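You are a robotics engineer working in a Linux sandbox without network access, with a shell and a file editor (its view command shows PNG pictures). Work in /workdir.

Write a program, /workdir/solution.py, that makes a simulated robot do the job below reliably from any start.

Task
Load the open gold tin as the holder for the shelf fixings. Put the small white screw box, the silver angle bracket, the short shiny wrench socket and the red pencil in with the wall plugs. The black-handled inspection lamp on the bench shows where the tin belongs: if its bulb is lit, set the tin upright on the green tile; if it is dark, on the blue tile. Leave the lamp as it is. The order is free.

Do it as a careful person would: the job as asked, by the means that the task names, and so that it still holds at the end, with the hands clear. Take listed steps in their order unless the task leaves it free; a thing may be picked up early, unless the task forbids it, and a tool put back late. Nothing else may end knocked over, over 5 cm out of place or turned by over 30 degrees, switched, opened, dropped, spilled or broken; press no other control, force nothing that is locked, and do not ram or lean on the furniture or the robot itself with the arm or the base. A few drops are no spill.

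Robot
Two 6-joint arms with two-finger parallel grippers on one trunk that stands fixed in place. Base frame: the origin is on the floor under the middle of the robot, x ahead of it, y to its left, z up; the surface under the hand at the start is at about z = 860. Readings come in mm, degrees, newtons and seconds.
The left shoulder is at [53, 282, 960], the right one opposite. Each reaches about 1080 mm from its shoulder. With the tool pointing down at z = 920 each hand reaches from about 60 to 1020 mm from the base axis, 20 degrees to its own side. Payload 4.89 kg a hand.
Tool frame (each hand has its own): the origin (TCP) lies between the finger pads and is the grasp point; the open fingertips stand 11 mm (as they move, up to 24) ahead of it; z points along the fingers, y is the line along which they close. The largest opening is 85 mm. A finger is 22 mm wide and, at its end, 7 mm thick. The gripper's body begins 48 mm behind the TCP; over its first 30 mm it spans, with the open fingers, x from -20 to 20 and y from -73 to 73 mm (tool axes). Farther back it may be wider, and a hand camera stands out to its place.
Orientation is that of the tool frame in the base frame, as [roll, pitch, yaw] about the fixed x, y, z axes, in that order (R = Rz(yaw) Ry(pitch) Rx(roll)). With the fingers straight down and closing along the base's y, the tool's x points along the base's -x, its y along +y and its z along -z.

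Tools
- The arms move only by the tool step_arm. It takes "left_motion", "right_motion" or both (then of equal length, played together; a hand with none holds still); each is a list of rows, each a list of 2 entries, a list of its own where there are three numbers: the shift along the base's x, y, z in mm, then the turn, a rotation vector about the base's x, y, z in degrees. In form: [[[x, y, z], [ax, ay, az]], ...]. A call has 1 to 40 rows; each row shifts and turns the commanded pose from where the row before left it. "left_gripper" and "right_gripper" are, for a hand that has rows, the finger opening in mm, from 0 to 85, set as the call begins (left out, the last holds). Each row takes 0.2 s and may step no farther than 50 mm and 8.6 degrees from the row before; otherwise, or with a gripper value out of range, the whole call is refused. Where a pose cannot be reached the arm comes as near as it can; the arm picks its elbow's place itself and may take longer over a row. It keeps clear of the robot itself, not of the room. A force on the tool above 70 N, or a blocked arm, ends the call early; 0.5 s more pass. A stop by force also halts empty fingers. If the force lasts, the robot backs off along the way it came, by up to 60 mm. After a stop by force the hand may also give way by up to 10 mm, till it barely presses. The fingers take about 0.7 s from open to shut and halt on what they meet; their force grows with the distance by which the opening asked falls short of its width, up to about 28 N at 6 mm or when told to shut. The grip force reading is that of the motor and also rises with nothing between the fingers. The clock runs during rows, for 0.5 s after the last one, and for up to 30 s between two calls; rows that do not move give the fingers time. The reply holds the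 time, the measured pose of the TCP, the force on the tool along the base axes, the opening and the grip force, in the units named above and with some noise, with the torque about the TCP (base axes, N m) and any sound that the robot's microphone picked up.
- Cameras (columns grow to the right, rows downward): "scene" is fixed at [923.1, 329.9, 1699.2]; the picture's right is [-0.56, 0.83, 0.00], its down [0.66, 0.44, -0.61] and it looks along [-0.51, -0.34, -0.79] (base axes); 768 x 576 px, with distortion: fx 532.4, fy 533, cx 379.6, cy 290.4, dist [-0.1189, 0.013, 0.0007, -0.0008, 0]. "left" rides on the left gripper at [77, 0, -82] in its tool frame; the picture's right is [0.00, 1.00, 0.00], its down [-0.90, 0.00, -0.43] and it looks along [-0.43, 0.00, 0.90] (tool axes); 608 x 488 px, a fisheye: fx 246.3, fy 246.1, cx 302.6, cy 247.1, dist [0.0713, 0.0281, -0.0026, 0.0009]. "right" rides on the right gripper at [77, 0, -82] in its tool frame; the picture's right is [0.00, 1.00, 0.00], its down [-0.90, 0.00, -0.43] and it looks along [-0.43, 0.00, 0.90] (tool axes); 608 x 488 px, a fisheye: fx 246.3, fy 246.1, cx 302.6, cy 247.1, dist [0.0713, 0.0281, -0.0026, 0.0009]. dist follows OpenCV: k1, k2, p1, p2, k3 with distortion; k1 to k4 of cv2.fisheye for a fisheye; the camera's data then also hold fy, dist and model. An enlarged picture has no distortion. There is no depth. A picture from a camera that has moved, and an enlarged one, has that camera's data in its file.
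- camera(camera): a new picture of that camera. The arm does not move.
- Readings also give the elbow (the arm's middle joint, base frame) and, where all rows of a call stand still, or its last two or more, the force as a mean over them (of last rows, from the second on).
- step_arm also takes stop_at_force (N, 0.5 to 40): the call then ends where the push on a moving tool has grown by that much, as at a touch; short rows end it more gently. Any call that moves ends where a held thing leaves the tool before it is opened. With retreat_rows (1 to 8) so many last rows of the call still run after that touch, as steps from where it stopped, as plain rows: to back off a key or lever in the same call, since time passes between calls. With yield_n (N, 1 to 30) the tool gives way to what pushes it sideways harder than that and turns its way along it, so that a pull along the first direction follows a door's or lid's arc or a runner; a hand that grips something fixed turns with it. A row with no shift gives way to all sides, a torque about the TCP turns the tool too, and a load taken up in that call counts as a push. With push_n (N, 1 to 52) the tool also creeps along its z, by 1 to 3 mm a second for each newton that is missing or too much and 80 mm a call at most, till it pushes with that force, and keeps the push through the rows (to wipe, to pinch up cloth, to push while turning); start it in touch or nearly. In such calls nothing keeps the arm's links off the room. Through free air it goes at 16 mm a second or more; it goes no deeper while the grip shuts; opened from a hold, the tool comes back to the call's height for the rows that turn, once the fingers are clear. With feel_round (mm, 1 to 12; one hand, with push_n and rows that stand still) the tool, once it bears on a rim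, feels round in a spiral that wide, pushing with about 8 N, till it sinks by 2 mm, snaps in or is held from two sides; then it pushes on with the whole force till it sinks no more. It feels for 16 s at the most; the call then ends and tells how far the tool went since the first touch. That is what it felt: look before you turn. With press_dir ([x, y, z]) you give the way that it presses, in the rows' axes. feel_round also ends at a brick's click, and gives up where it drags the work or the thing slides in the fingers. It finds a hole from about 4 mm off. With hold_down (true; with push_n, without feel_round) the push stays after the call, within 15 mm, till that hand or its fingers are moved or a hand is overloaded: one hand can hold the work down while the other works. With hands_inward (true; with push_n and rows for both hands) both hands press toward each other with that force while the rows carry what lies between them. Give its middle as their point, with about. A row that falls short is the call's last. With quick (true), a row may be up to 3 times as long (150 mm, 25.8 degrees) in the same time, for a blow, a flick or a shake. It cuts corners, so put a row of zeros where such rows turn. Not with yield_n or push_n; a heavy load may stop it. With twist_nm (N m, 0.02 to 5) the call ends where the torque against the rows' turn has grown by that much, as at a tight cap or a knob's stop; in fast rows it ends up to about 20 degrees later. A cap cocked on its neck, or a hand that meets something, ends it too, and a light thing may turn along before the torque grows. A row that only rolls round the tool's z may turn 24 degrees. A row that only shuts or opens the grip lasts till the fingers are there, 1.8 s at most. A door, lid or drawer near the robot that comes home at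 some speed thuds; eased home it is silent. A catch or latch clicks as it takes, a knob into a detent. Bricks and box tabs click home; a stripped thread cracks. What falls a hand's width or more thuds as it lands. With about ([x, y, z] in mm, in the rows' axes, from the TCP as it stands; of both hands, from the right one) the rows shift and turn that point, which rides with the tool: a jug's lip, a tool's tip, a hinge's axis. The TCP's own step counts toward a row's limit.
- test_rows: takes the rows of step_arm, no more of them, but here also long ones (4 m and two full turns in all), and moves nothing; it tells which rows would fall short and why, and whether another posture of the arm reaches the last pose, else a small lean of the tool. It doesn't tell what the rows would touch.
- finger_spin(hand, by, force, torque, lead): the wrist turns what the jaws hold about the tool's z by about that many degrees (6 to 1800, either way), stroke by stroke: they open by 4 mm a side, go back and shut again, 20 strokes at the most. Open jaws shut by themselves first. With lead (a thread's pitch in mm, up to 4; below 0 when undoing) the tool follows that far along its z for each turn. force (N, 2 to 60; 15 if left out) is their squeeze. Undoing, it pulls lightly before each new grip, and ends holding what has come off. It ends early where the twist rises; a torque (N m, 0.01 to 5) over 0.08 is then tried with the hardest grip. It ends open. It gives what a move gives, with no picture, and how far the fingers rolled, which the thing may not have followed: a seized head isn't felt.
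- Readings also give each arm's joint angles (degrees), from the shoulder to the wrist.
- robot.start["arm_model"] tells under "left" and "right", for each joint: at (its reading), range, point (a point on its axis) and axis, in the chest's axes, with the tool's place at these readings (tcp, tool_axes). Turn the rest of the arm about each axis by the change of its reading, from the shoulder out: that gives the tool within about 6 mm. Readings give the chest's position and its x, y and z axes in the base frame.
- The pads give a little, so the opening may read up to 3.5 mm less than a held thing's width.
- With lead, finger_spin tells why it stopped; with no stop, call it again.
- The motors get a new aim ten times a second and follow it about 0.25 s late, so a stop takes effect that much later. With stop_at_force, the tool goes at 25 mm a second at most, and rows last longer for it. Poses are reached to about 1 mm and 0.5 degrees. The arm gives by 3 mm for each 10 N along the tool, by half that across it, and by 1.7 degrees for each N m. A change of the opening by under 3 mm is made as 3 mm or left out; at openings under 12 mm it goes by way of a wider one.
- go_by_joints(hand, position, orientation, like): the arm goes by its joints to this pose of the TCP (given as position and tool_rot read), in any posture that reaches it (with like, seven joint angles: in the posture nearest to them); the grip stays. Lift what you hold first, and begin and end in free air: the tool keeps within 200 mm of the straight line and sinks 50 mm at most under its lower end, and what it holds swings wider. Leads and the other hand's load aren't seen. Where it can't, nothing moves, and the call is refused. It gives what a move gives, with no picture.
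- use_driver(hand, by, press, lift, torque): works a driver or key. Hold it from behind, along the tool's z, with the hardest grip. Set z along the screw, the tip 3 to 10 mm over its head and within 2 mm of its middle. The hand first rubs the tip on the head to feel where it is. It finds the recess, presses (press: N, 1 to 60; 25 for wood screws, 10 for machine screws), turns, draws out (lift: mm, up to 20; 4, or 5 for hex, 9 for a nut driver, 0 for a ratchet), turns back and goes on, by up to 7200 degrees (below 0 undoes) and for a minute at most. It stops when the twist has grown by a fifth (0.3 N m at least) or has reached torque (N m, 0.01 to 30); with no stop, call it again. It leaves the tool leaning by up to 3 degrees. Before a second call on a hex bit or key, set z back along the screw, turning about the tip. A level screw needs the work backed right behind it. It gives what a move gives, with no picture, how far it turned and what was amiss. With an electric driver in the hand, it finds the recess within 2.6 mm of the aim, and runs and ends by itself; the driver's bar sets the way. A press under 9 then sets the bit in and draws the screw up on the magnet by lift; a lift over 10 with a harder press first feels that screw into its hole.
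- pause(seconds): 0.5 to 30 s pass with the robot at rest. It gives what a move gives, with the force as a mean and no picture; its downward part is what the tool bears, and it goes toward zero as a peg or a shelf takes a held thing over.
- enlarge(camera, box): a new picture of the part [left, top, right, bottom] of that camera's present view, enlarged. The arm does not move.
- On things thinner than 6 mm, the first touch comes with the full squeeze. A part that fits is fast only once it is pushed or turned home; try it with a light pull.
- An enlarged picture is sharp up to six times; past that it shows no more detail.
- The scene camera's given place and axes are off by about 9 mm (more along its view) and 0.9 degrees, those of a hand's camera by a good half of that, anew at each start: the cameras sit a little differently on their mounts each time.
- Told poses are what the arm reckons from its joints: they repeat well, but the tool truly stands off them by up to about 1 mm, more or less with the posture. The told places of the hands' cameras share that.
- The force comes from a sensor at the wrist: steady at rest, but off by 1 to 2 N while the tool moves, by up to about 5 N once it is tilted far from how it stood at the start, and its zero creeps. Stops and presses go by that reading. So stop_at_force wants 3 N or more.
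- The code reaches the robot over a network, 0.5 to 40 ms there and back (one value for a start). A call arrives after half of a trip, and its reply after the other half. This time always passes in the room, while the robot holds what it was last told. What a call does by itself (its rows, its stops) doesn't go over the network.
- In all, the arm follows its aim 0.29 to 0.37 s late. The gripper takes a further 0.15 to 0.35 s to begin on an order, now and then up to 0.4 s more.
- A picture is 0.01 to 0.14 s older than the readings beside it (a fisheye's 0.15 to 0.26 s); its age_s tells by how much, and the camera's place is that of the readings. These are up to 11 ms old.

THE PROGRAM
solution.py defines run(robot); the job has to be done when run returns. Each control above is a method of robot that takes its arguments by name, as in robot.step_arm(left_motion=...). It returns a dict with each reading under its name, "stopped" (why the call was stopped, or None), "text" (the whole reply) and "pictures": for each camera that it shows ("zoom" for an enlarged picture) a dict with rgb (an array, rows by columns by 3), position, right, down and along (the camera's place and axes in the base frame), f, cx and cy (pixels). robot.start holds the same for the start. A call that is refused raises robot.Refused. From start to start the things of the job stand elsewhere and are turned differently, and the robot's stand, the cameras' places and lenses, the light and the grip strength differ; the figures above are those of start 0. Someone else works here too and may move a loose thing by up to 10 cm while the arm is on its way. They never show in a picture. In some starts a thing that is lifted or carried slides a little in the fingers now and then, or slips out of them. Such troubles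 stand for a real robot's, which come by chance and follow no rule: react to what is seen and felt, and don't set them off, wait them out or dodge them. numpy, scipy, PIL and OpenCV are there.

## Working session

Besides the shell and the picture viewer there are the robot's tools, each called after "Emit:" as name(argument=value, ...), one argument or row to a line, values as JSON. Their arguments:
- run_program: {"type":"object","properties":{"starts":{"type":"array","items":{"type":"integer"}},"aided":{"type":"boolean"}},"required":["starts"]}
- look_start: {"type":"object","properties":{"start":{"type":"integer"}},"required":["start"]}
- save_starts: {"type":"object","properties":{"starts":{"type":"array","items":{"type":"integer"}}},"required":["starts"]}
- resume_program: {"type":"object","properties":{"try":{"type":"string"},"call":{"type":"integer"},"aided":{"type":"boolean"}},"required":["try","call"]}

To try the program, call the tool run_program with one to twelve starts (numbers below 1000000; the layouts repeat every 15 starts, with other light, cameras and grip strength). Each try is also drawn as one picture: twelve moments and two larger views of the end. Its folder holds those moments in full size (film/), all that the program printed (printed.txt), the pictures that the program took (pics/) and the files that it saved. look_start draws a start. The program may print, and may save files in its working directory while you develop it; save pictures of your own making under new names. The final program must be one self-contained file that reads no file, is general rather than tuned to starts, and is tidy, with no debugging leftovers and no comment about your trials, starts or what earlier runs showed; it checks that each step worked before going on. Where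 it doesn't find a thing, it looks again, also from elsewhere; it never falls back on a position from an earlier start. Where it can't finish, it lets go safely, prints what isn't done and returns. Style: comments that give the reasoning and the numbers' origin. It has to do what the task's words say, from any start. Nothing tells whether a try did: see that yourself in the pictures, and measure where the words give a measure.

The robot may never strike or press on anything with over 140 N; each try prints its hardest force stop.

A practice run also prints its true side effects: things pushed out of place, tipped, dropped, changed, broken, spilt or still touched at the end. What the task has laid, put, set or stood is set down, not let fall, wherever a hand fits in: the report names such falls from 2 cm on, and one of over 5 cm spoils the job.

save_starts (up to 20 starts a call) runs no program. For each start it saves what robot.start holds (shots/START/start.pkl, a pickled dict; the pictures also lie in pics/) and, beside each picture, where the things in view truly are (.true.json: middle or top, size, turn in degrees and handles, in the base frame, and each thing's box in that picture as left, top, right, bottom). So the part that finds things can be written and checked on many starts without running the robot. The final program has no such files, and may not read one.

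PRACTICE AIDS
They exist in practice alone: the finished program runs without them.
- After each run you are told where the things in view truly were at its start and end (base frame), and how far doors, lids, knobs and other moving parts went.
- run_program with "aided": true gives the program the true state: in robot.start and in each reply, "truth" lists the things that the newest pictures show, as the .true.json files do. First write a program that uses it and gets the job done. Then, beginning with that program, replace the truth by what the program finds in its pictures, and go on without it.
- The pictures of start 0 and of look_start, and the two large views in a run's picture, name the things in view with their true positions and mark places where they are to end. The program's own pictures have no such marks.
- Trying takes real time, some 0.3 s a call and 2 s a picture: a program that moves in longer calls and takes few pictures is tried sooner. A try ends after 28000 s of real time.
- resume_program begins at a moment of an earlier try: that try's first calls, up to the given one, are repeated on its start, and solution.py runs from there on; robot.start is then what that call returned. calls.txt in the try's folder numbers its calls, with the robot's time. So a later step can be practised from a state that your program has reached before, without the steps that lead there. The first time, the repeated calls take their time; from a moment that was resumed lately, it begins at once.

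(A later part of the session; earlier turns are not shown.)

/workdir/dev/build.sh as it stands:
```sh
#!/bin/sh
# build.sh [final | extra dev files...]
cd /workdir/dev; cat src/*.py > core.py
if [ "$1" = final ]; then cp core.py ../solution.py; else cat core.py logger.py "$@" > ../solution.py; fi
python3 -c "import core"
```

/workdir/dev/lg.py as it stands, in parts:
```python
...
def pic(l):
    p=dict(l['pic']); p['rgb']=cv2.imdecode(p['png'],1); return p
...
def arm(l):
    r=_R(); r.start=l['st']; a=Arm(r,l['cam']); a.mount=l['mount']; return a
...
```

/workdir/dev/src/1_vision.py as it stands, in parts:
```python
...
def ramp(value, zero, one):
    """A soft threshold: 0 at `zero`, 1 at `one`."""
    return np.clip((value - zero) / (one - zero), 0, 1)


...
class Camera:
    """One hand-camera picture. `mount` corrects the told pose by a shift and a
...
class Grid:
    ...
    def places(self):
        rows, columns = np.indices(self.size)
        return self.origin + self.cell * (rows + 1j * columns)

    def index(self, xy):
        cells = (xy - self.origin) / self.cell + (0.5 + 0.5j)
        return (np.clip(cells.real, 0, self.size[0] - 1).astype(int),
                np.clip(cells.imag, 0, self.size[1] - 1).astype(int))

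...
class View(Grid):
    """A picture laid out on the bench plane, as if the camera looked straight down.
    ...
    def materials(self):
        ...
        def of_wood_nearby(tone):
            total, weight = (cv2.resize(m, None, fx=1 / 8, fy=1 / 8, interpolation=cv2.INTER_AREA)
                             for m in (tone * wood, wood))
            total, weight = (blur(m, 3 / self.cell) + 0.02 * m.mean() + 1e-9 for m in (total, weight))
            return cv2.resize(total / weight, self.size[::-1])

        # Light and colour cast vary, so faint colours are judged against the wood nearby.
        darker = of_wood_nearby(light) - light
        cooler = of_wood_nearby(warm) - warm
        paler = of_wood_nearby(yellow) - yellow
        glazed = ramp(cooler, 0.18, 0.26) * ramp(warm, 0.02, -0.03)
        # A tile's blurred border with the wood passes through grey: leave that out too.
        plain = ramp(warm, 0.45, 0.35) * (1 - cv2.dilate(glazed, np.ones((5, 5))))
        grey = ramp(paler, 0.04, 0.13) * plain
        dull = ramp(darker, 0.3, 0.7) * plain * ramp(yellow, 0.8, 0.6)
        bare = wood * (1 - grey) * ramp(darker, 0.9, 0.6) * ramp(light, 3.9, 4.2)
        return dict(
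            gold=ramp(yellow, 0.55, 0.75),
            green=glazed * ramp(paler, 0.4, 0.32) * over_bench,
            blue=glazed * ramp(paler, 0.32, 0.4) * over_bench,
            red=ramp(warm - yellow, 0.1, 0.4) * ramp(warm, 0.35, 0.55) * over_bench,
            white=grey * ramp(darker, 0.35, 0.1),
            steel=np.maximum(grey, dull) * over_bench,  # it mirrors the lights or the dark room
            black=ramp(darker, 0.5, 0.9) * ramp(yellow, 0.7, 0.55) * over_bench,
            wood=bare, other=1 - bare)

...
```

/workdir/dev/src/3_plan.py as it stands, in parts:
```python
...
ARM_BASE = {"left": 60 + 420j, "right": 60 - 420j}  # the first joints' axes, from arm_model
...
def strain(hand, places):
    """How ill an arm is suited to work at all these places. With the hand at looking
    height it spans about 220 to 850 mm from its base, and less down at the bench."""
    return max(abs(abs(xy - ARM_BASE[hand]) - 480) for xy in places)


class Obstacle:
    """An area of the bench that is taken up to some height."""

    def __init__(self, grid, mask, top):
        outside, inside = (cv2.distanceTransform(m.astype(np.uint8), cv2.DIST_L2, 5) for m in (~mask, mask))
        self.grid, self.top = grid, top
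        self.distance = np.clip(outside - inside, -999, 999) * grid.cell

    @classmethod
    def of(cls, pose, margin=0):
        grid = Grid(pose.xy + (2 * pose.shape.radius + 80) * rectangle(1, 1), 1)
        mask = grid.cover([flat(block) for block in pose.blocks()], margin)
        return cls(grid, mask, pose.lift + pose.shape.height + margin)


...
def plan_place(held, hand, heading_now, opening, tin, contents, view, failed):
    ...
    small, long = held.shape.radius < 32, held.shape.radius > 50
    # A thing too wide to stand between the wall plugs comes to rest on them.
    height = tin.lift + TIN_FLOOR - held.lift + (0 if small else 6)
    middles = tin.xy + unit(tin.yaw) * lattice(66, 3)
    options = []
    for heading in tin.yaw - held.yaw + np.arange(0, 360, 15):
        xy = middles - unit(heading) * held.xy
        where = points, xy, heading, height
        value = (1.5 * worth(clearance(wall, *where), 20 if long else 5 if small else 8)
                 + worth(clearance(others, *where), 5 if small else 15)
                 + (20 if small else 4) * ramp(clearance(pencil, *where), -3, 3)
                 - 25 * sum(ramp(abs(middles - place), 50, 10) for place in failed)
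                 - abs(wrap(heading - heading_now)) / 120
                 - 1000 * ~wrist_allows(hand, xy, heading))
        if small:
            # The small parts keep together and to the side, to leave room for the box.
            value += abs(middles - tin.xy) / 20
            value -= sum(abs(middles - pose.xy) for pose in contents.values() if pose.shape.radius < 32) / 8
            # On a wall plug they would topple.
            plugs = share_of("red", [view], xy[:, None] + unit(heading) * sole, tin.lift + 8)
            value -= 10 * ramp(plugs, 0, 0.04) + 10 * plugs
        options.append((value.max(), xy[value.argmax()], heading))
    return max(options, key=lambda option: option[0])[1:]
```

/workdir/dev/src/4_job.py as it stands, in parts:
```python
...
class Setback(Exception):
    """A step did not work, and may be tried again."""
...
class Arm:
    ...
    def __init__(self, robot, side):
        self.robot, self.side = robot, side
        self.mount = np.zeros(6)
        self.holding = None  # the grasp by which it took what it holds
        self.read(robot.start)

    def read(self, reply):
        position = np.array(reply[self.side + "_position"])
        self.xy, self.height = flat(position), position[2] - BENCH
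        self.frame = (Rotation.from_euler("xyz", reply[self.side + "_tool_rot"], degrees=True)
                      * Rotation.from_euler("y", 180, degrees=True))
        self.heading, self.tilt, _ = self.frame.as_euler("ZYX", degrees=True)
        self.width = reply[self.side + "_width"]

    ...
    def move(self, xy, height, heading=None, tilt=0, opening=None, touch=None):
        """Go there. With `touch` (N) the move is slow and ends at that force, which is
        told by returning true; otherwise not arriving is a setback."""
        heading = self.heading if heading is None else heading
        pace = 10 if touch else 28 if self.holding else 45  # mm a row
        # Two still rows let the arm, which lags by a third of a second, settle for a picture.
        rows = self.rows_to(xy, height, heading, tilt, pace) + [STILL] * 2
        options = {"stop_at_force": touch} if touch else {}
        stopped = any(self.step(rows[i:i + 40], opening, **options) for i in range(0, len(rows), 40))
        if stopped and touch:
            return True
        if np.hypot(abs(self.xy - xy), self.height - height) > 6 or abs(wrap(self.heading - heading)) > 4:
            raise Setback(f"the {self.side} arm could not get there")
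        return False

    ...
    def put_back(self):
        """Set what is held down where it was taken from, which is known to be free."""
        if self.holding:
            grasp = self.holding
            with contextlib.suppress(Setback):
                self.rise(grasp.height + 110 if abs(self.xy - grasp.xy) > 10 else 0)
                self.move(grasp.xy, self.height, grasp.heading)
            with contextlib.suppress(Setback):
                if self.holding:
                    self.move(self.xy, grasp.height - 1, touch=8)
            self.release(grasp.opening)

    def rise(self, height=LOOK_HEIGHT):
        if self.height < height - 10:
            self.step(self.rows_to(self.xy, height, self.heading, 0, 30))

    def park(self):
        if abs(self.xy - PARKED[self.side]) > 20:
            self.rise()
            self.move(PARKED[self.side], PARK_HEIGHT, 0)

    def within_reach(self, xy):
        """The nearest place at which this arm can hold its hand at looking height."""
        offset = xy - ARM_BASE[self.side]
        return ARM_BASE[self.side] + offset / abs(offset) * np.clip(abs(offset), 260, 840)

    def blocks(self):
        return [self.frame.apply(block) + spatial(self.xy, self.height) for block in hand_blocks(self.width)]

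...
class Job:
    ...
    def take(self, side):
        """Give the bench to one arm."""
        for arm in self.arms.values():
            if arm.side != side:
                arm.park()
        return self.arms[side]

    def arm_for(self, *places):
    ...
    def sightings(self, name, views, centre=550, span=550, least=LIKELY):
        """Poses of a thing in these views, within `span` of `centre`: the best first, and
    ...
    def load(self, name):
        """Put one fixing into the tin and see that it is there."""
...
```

View /workdir/dev/m0.png

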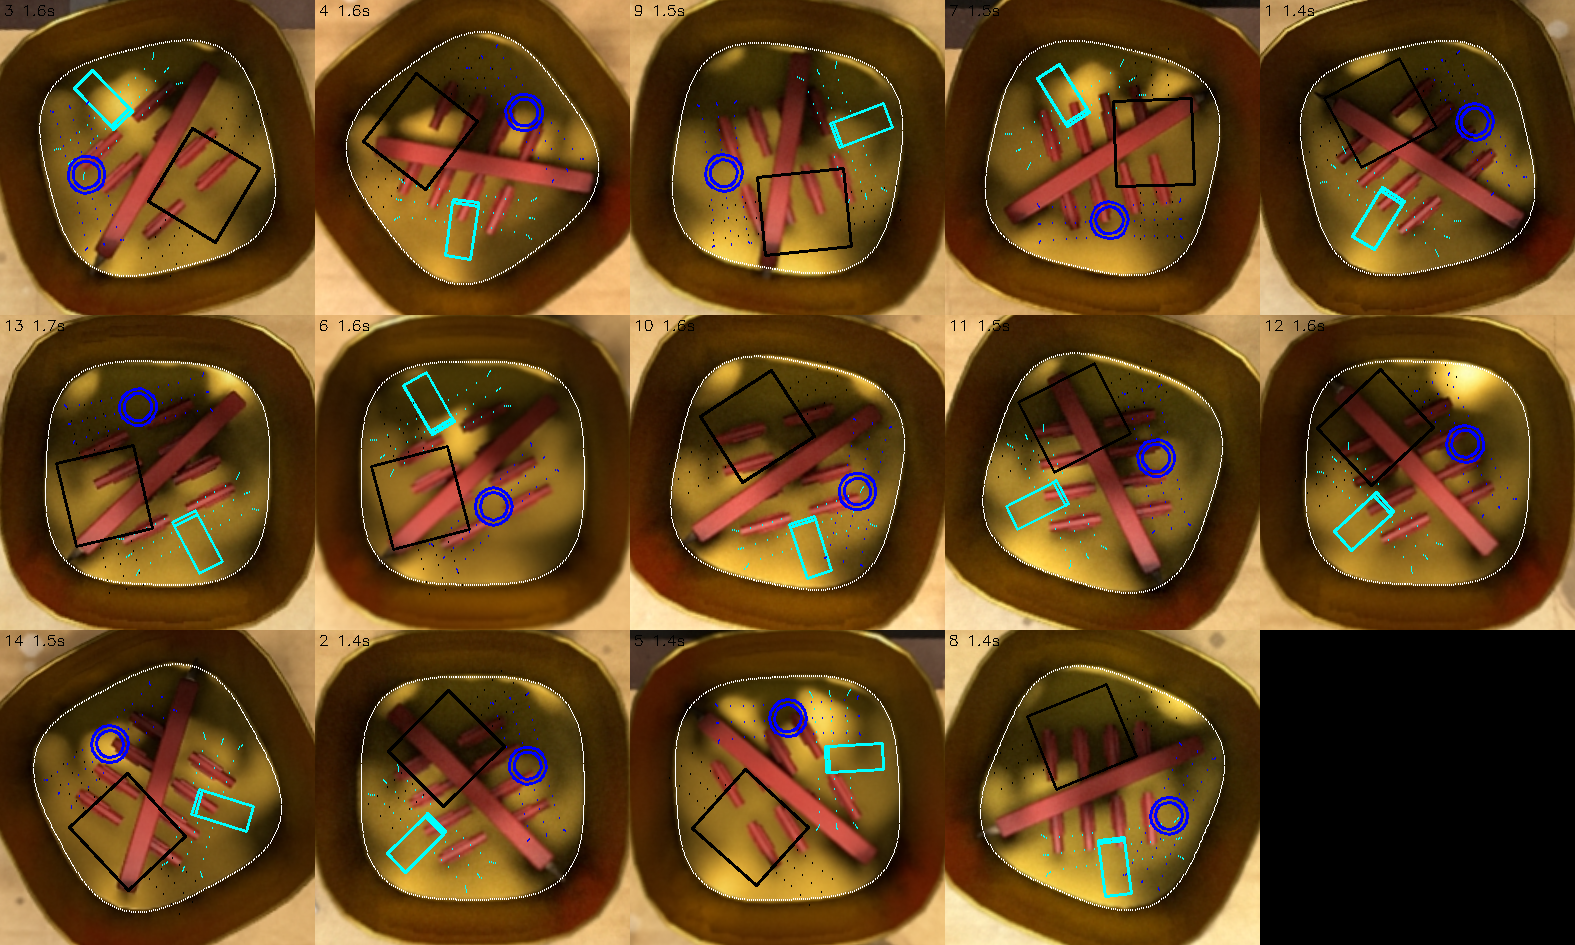

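```bash
cd /workdir/dev; sed -i 's|20 if long else 5 if small else 8|20 if long else 3 if small else 8|; s|if pose.shape.radius < 32) / 8|if pose.shape.radius < 32) / 6|; s|value -= 10 \* ramp(plugs, 0, 0.04) + 10 \* plugs|value -= 12 * ramp(plugs, 0, 0.04) + 15 * plugs|' src/3_plan.py; ./build.sh; python3 t19.py ../runs/006* ../runs/007_start[349] ../runs/008* ../runs/009* ../runs/010*; grep -n "arm_for\|strain" src/*
```

```text
src/3_plan.py:51:def strain(hand, places):
src/4_job.py:177:    def arm_for(self, *places):
src/4_job.py:178:        return self.take(min(self.arms, key=lambda side: strain(side, places)))
src/4_job.py:250:        arm = self.arm_for(xy, xy if goal is None else goal)
src/4_job.py:308:                arm = self.arm_for(stand)
src/4_job.py:332:            arm = self.arm_for(tile.xy)
```

View /workdir/dev/m0.png

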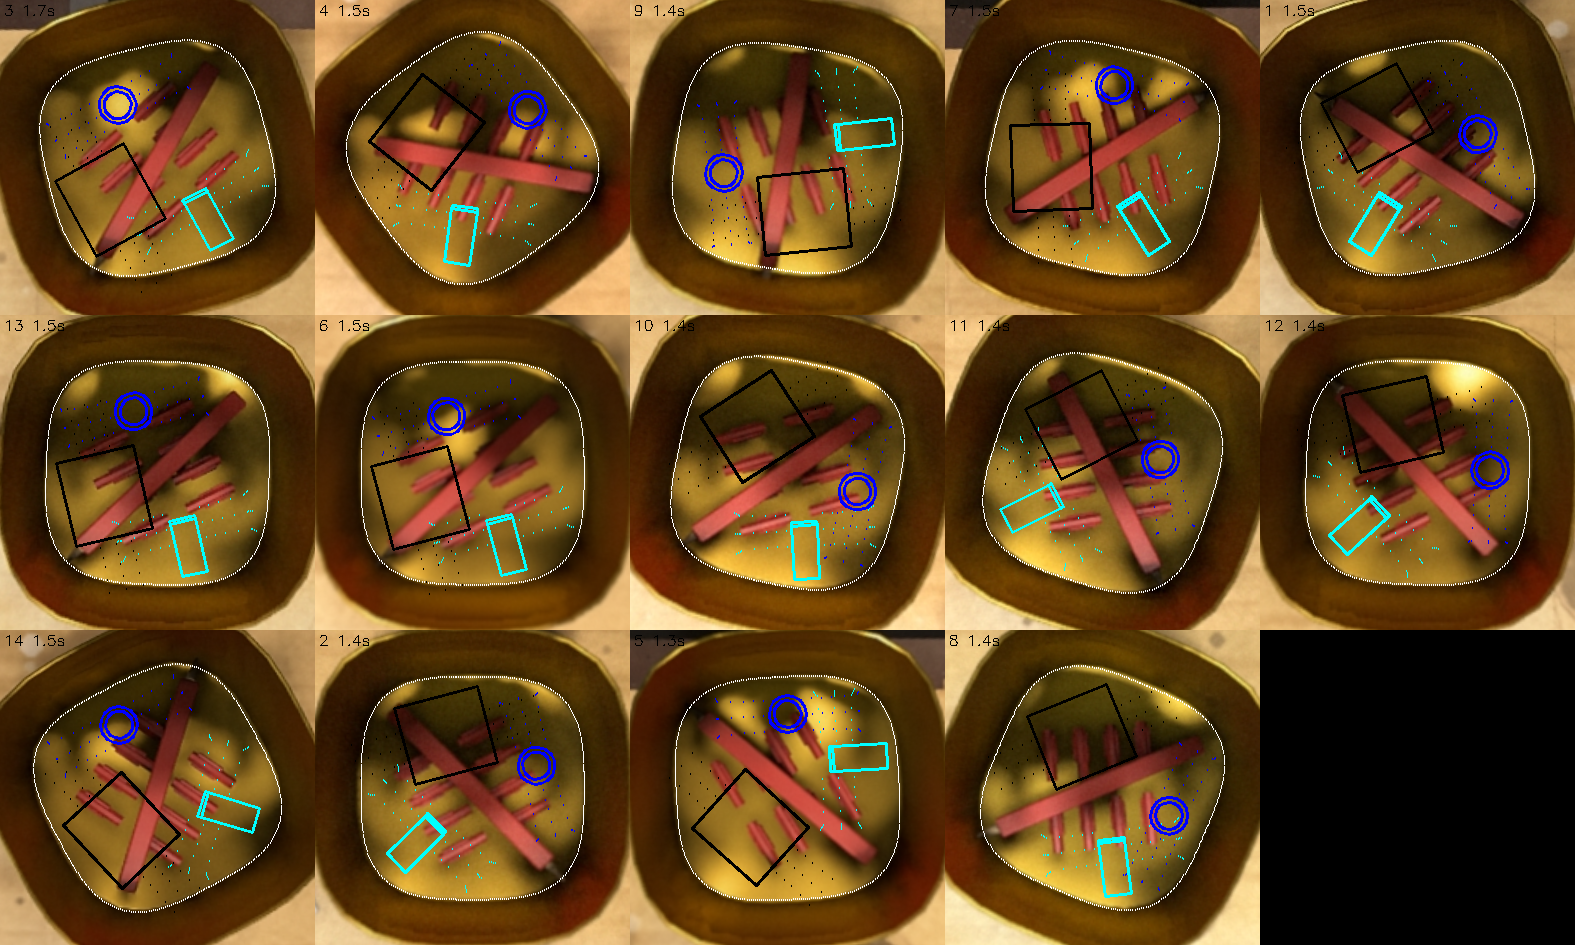

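```bash
cd /workdir/dev; python3 - <<'E'
p='src/3_plan.py'; s=open(p).read()
old=s[s.index("        if small:\n            # The small parts keep"):s.index("            plugs = share_of")]
s=s.replace(old,'''        if small:  # it keeps to the side, for the box's sake, and off the plugs, where it would topple
''').replace("value -= 12 * ramp(plugs, 0, 0.04) + 15 * plugs","value += abs(middles - tin.xy) / 20 - 12 * ramp(plugs, 0, 0.04) - 15 * plugs")
open(p,'w').write(s)
p='src/4_job.py'; s=open(p).read()
s=s.replace('''        self.holding = None  # the grasp by which it took what it holds
''','''        self.holding = None  # the grasp by which it took what it holds
        self.unreached = []  # places that it could not get to
''')
s=s.replace('''            raise Setback(f"the {self.side} arm could not get there")''','''            self.unreached.append(xy)
            raise Setback(f"the {self.side} arm could not get there")''')
s=s.replace('''    def within_reach(self, xy):''','''    def strain(self, places):
        """How ill this arm is suited to work at all these places. It works best about
        480 mm from its base, in the middle of its span."""
        return (max(abs(abs(xy - ARM_BASE[self.side]) - 480) for xy in places)
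                + 100 * sum(any(abs(xy - spot) < 130 for xy in places) for spot in self.unreached))

    def within_reach(self, xy):''')
s=s.replace("key=lambda side: strain(side, places))","key=lambda side: self.arms[side].strain(places))")
s=s.replace('''        for arm in self.arms.values():
            arm.put_back()
            arm.rise()
''','''        for arm in self.arms.values():
            with contextlib.suppress(self.robot.Refused):
                arm.put_back()
                arm.rise()
''').replace('''            with contextlib.suppress(Setback):
                arm.park()
        left''','''            with contextlib.suppress(Setback, robot.Refused):
                arm.park()
        left''')
open(p,'w').write(s)
p='src/3_plan.py'; s=open(p).read()
s=s.replace(s[s.index("def strain"):s.index("class Obstacle")],"")
open(p,'w').write(s)
E
./build.sh; cat > t20.py <<'E'
# regression of the survey and close looks on all logs: old against new colours
import sys,re,importlib,pickle,cv2,numpy as np
import lg, core, core_old
class R: pass
for r in sys.argv[1:]:
    r=r.split('/')[-1]; L=lg.load(r); t=open(f'/workdir/runs/{r}/out.txt').read(); ns=sorted(L)
    for M in (core_old,core):
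        mounts={c:[L[n]['mount'] for n in ns if L[n]['cam']==c][-1] for c in('left','right')}; front=L[ns[-1]]['front']
        def V(l): return M.View(M.Camera(lg.pic(l),mounts[l['cam']]),lg.arm(l).blocks(),front)
        rb=R(); rb.start=L[ns[0]]['st']; J=M.Job(rb); J.front=front; J.overview=[V(L[n]) for n in ns[:8]]; T=L[ns[7]]['T']; o=''
        for name in ("tin","lamp",*M.TILES,"screw box","pencil","bracket","socket"):
            ps=J.sightings(name,J.overview,least=0.2)
            if ps:
                J.known[name]=ps[0]; o+='%s %.2f/%.2f e%-3s '%(name[:3],ps[0].score,ps[1].score if len(ps)>1 else 0,'%.0f'%abs(ps[0].xy-complex(*T[name]['centre'][:2])) if name in T else '?')
            else: o+=name[:3]+' NONE           '
        print(r[9:].ljust(3),o)
E
(python3 t20.py ../runs/007_start[349] ../runs/009_start1 > a.txt &  python3 t20.py ../runs/010_start{2,8,11,5} > b.txt; wait); cat a.txt b.txt
```

```text
3   tin 0.68/0.00 e1   lam 0.67/0.00 e3   gre 0.95/0.00 e0   blu 0.82/0.00 e1   scr 0.65/0.33 e2   pen 0.72/0.00 e1   bra 0.71/0.25 e1   soc 0.68/0.00 e1   
3   tin 0.68/0.00 e1   lam 0.67/0.00 e3   gre 0.91/0.00 e0   blu 0.90/0.00 e0   scr 0.66/0.33 e2   pen 0.72/0.00 e1   bra 0.71/0.25 e1   soc 0.68/0.00 e1   
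4   tin 0.67/0.00 e2   lam 0.67/0.48 e10  gre 0.77/0.36 e1   blu 0.72/0.00 e2   scr 0.82/0.00 e1   pen 0.79/0.00 e2   bra 0.69/0.26 e0   soc 0.70/0.23 e1   
4   tin 0.67/0.00 e2   lam 0.67/0.48 e10  gre 0.76/0.36 e1   blu 0.76/0.00 e1   scr 0.81/0.00 e1   pen 0.79/0.00 e2   bra 0.69/0.28 e0   soc 0.70/0.23 e1   
9   tin 0.65/0.00 e0   lam 0.65/0.00 e4   gre 0.97/0.00 e1   blu 0.70/0.00 e2   scr 0.82/0.33 e2   pen 0.85/0.00 e2   bra 0.65/0.25 e2   soc 0.63/0.22 e3   
9   tin 0.65/0.00 e0   lam 0.65/0.00 e4   gre 0.94/0.00 e1   blu 0.75/0.00 e1   scr 0.82/0.33 e2   pen 0.85/0.00 e2   bra 0.68/0.25 e1   soc 0.63/0.22 e3   
1   tin 0.70/0.00 e1   lam 0.68/0.00 e4   gre 0.90/0.00 e1   blu 0.86/0.00 e1   scr 0.86/0.30 e1   pen 0.77/0.00 e0   bra 0.83/0.20 e2   soc 0.63/0.31 e2   
1   tin 0.70/0.00 e1   lam 0.68/0.00 e4   gre 0.74/0.00 e1   blu 0.90/0.00 e1   scr 0.86/0.30 e1   pen 0.77/0.00 e0   bra 0.83/0.21 e2   soc 0.63/0.31 e2   
2   tin 0.66/0.00 e1   lam 0.62/0.43 e5   gre 0.98/0.00 e1   blu 0.69/0.00 e3   scr 0.79/0.33 e2   pen 0.89/0.00 e2   bra 0.55/0.25 e2   soc 0.58/0.00 e2   
2   tin 0.66/0.00 e1   lam 0.62/0.43 e5   gre 0.96/0.00 e1   blu 0.79/0.00 e1   scr 0.80/0.00 e2   pen 0.89/0.00 e2   bra 0.56/0.25 e2   soc 0.58/0.00 e2   
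8   tin 0.61/0.00 e2   lam 0.65/0.48 e2   gre 0.90/0.00 e1   blu 0.85/0.00 e2   scr 0.93/0.00 e1   pen 0.69/0.00 e3   bra 0.69/0.21 e1   soc 0.64/0.00 e1   
8   tin 0.61/0.00 e2   lam 0.65/0.48 e2   gre 0.74/0.00 e1   blu 0.90/0.00 e2   scr 0.93/0.00 e1   pen 0.69/0.00 e3   bra 0.73/0.00 e1   soc 0.64/0.00 e1   
11  tin 0.67/0.00 e2   lam 0.62/0.00 e3   gre 0.90/0.00 e1   blu 0.89/0.00 e1   scr 0.87/0.31 e0   pen 0.91/0.00 e1   bra 0.58/0.24 e0   soc 0.54/0.00 e1   
11  tin 0.67/0.00 e2   lam 0.62/0.00 e3   gre 0.84/0.00 e1   blu 0.89/0.00 e1   scr 0.89/0.31 e0   pen 0.91/0.00 e1   bra 0.58/0.25 e0   soc 0.54/0.00 e1   
5   tin 0.64/0.00 e2   lam 0.61/0.00 e3   gre 0.87/0.00 e1   blu 0.81/0.00 e1   scr 0.69/0.36 e1   pen 0.86/0.00 e1   bra 0.80/0.25 e2   soc 0.67/0.25 e0   
5   tin 0.64/0.00 e2   lam 0.61/0.00 e3   gre 0.78/0.00 e1   blu 0.84/0.00 e0   scr 0.70/0.00 e1   pen 0.86/0.00 e1   bra 0.80/0.25 e2   soc 0.67/0.25 e0   
```

```bash
cd /workdir/dev; python3 - <<'E'
p='src/1_vision.py'; s=open(p).read()
s=s.replace("        cooler = of_wood_nearby(warm) - warm\n","")
s=s.replace("glazed = ramp(cooler, 0.18, 0.26) * ramp(warm, 0.02, -0.03)","glazed = ramp(of_wood_nearby(warm) / 2 - warm, 0.08, 0.15)")
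s=s.replace("ramp(paler, 0.4, 0.32)","ramp(yellow, 0.03, 0.09)").replace("ramp(paler, 0.32, 0.4)","ramp(yellow, 0.09, 0.03)")
open(p,'w').write(s)
E
./build.sh; (python3 t20.py ../runs/007_start4 ../runs/009_start1 > a.txt &  python3 t20.py ../runs/010_start{8,5} > b.txt; wait); cat a.txt b.txt;  python3 t17.py ../runs/007* ../runs/008* ../runs/009* ../runs/010* | sed 's/enroute.*cov/cov/'
```

```text
4   tin 0.67/0.00 e2   lam 0.67/0.48 e10  gre 0.77/0.36 e1   blu 0.72/0.00 e2   scr 0.82/0.00 e1   pen 0.79/0.00 e2   bra 0.69/0.26 e0   soc 0.70/0.23 e1   
4   tin 0.67/0.00 e2   lam 0.67/0.48 e10  gre 0.81/0.38 e1   blu 0.79/0.00 e1   scr 0.76/0.30 e1   pen 0.79/0.00 e2   bra 0.69/0.27 e0   soc 0.70/0.23 e1   
1   tin 0.70/0.00 e1   lam 0.68/0.00 e4   gre 0.90/0.00 e1   blu 0.86/0.00 e1   scr 0.86/0.30 e1   pen 0.77/0.00 e0   bra 0.83/0.20 e2   soc 0.63/0.31 e2   
1   tin 0.70/0.00 e1   lam 0.68/0.00 e4   gre 0.83/0.00 e1   blu 0.94/0.00 e1   scr 0.86/0.30 e1   pen 0.77/0.00 e0   bra 0.83/0.21 e2   soc 0.63/0.31 e2   
8   tin 0.61/0.00 e2   lam 0.65/0.48 e2   gre 0.90/0.00 e1   blu 0.85/0.00 e2   scr 0.93/0.00 e1   pen 0.69/0.00 e3   bra 0.69/0.21 e1   soc 0.64/0.00 e1   
8   tin 0.61/0.00 e2   lam 0.65/0.48 e2   gre 0.83/0.00 e2   blu 0.92/0.00 e2   scr 0.93/0.00 e1   pen 0.69/0.00 e3   bra 0.67/0.21 e1   soc 0.64/0.00 e1   
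5   tin 0.64/0.00 e2   lam 0.61/0.00 e3   gre 0.87/0.00 e1   blu 0.81/0.00 e1   scr 0.69/0.36 e1   pen 0.86/0.00 e1   bra 0.80/0.25 e2   soc 0.67/0.25 e0   
5   tin 0.64/0.00 e2   lam 0.61/0.00 e3   gre 0.82/0.00 e1   blu 0.86/0.00 e0   scr 0.69/0.30 e1   pen 0.86/0.00 e1   bra 0.80/0.25 e2   soc 0.67/0.25 e0   
007_start3   cov 0 0 | verify 0 2 0
007_start4   cov 0 0 | verify 0 0 0
007_start7   cov 0 2 | verify 0 2 2
007_start9   cov 0 0 | verify 0 0 0
008_start7   cov 0 0 | verify 0 2 2
009_start1   cov 0 0 | verify 0 0 2
009_start13  cov 0 2 | verify 0 2 0
009_start6   cov 0 2 | verify 0 0 0
010_start10  cov 0 2 | verify 0 0 0
010_start11  cov 0 0 | verify 0 0 2
010_start12  cov 0 0 | verify 0 0 0
010_start14  cov 3 3 | verify 0 0 0
010_start2   cov None None
010_start5   cov 0 0 | verify 0 0 0
010_start8   cov 2 3 | verify 0 0 2
```

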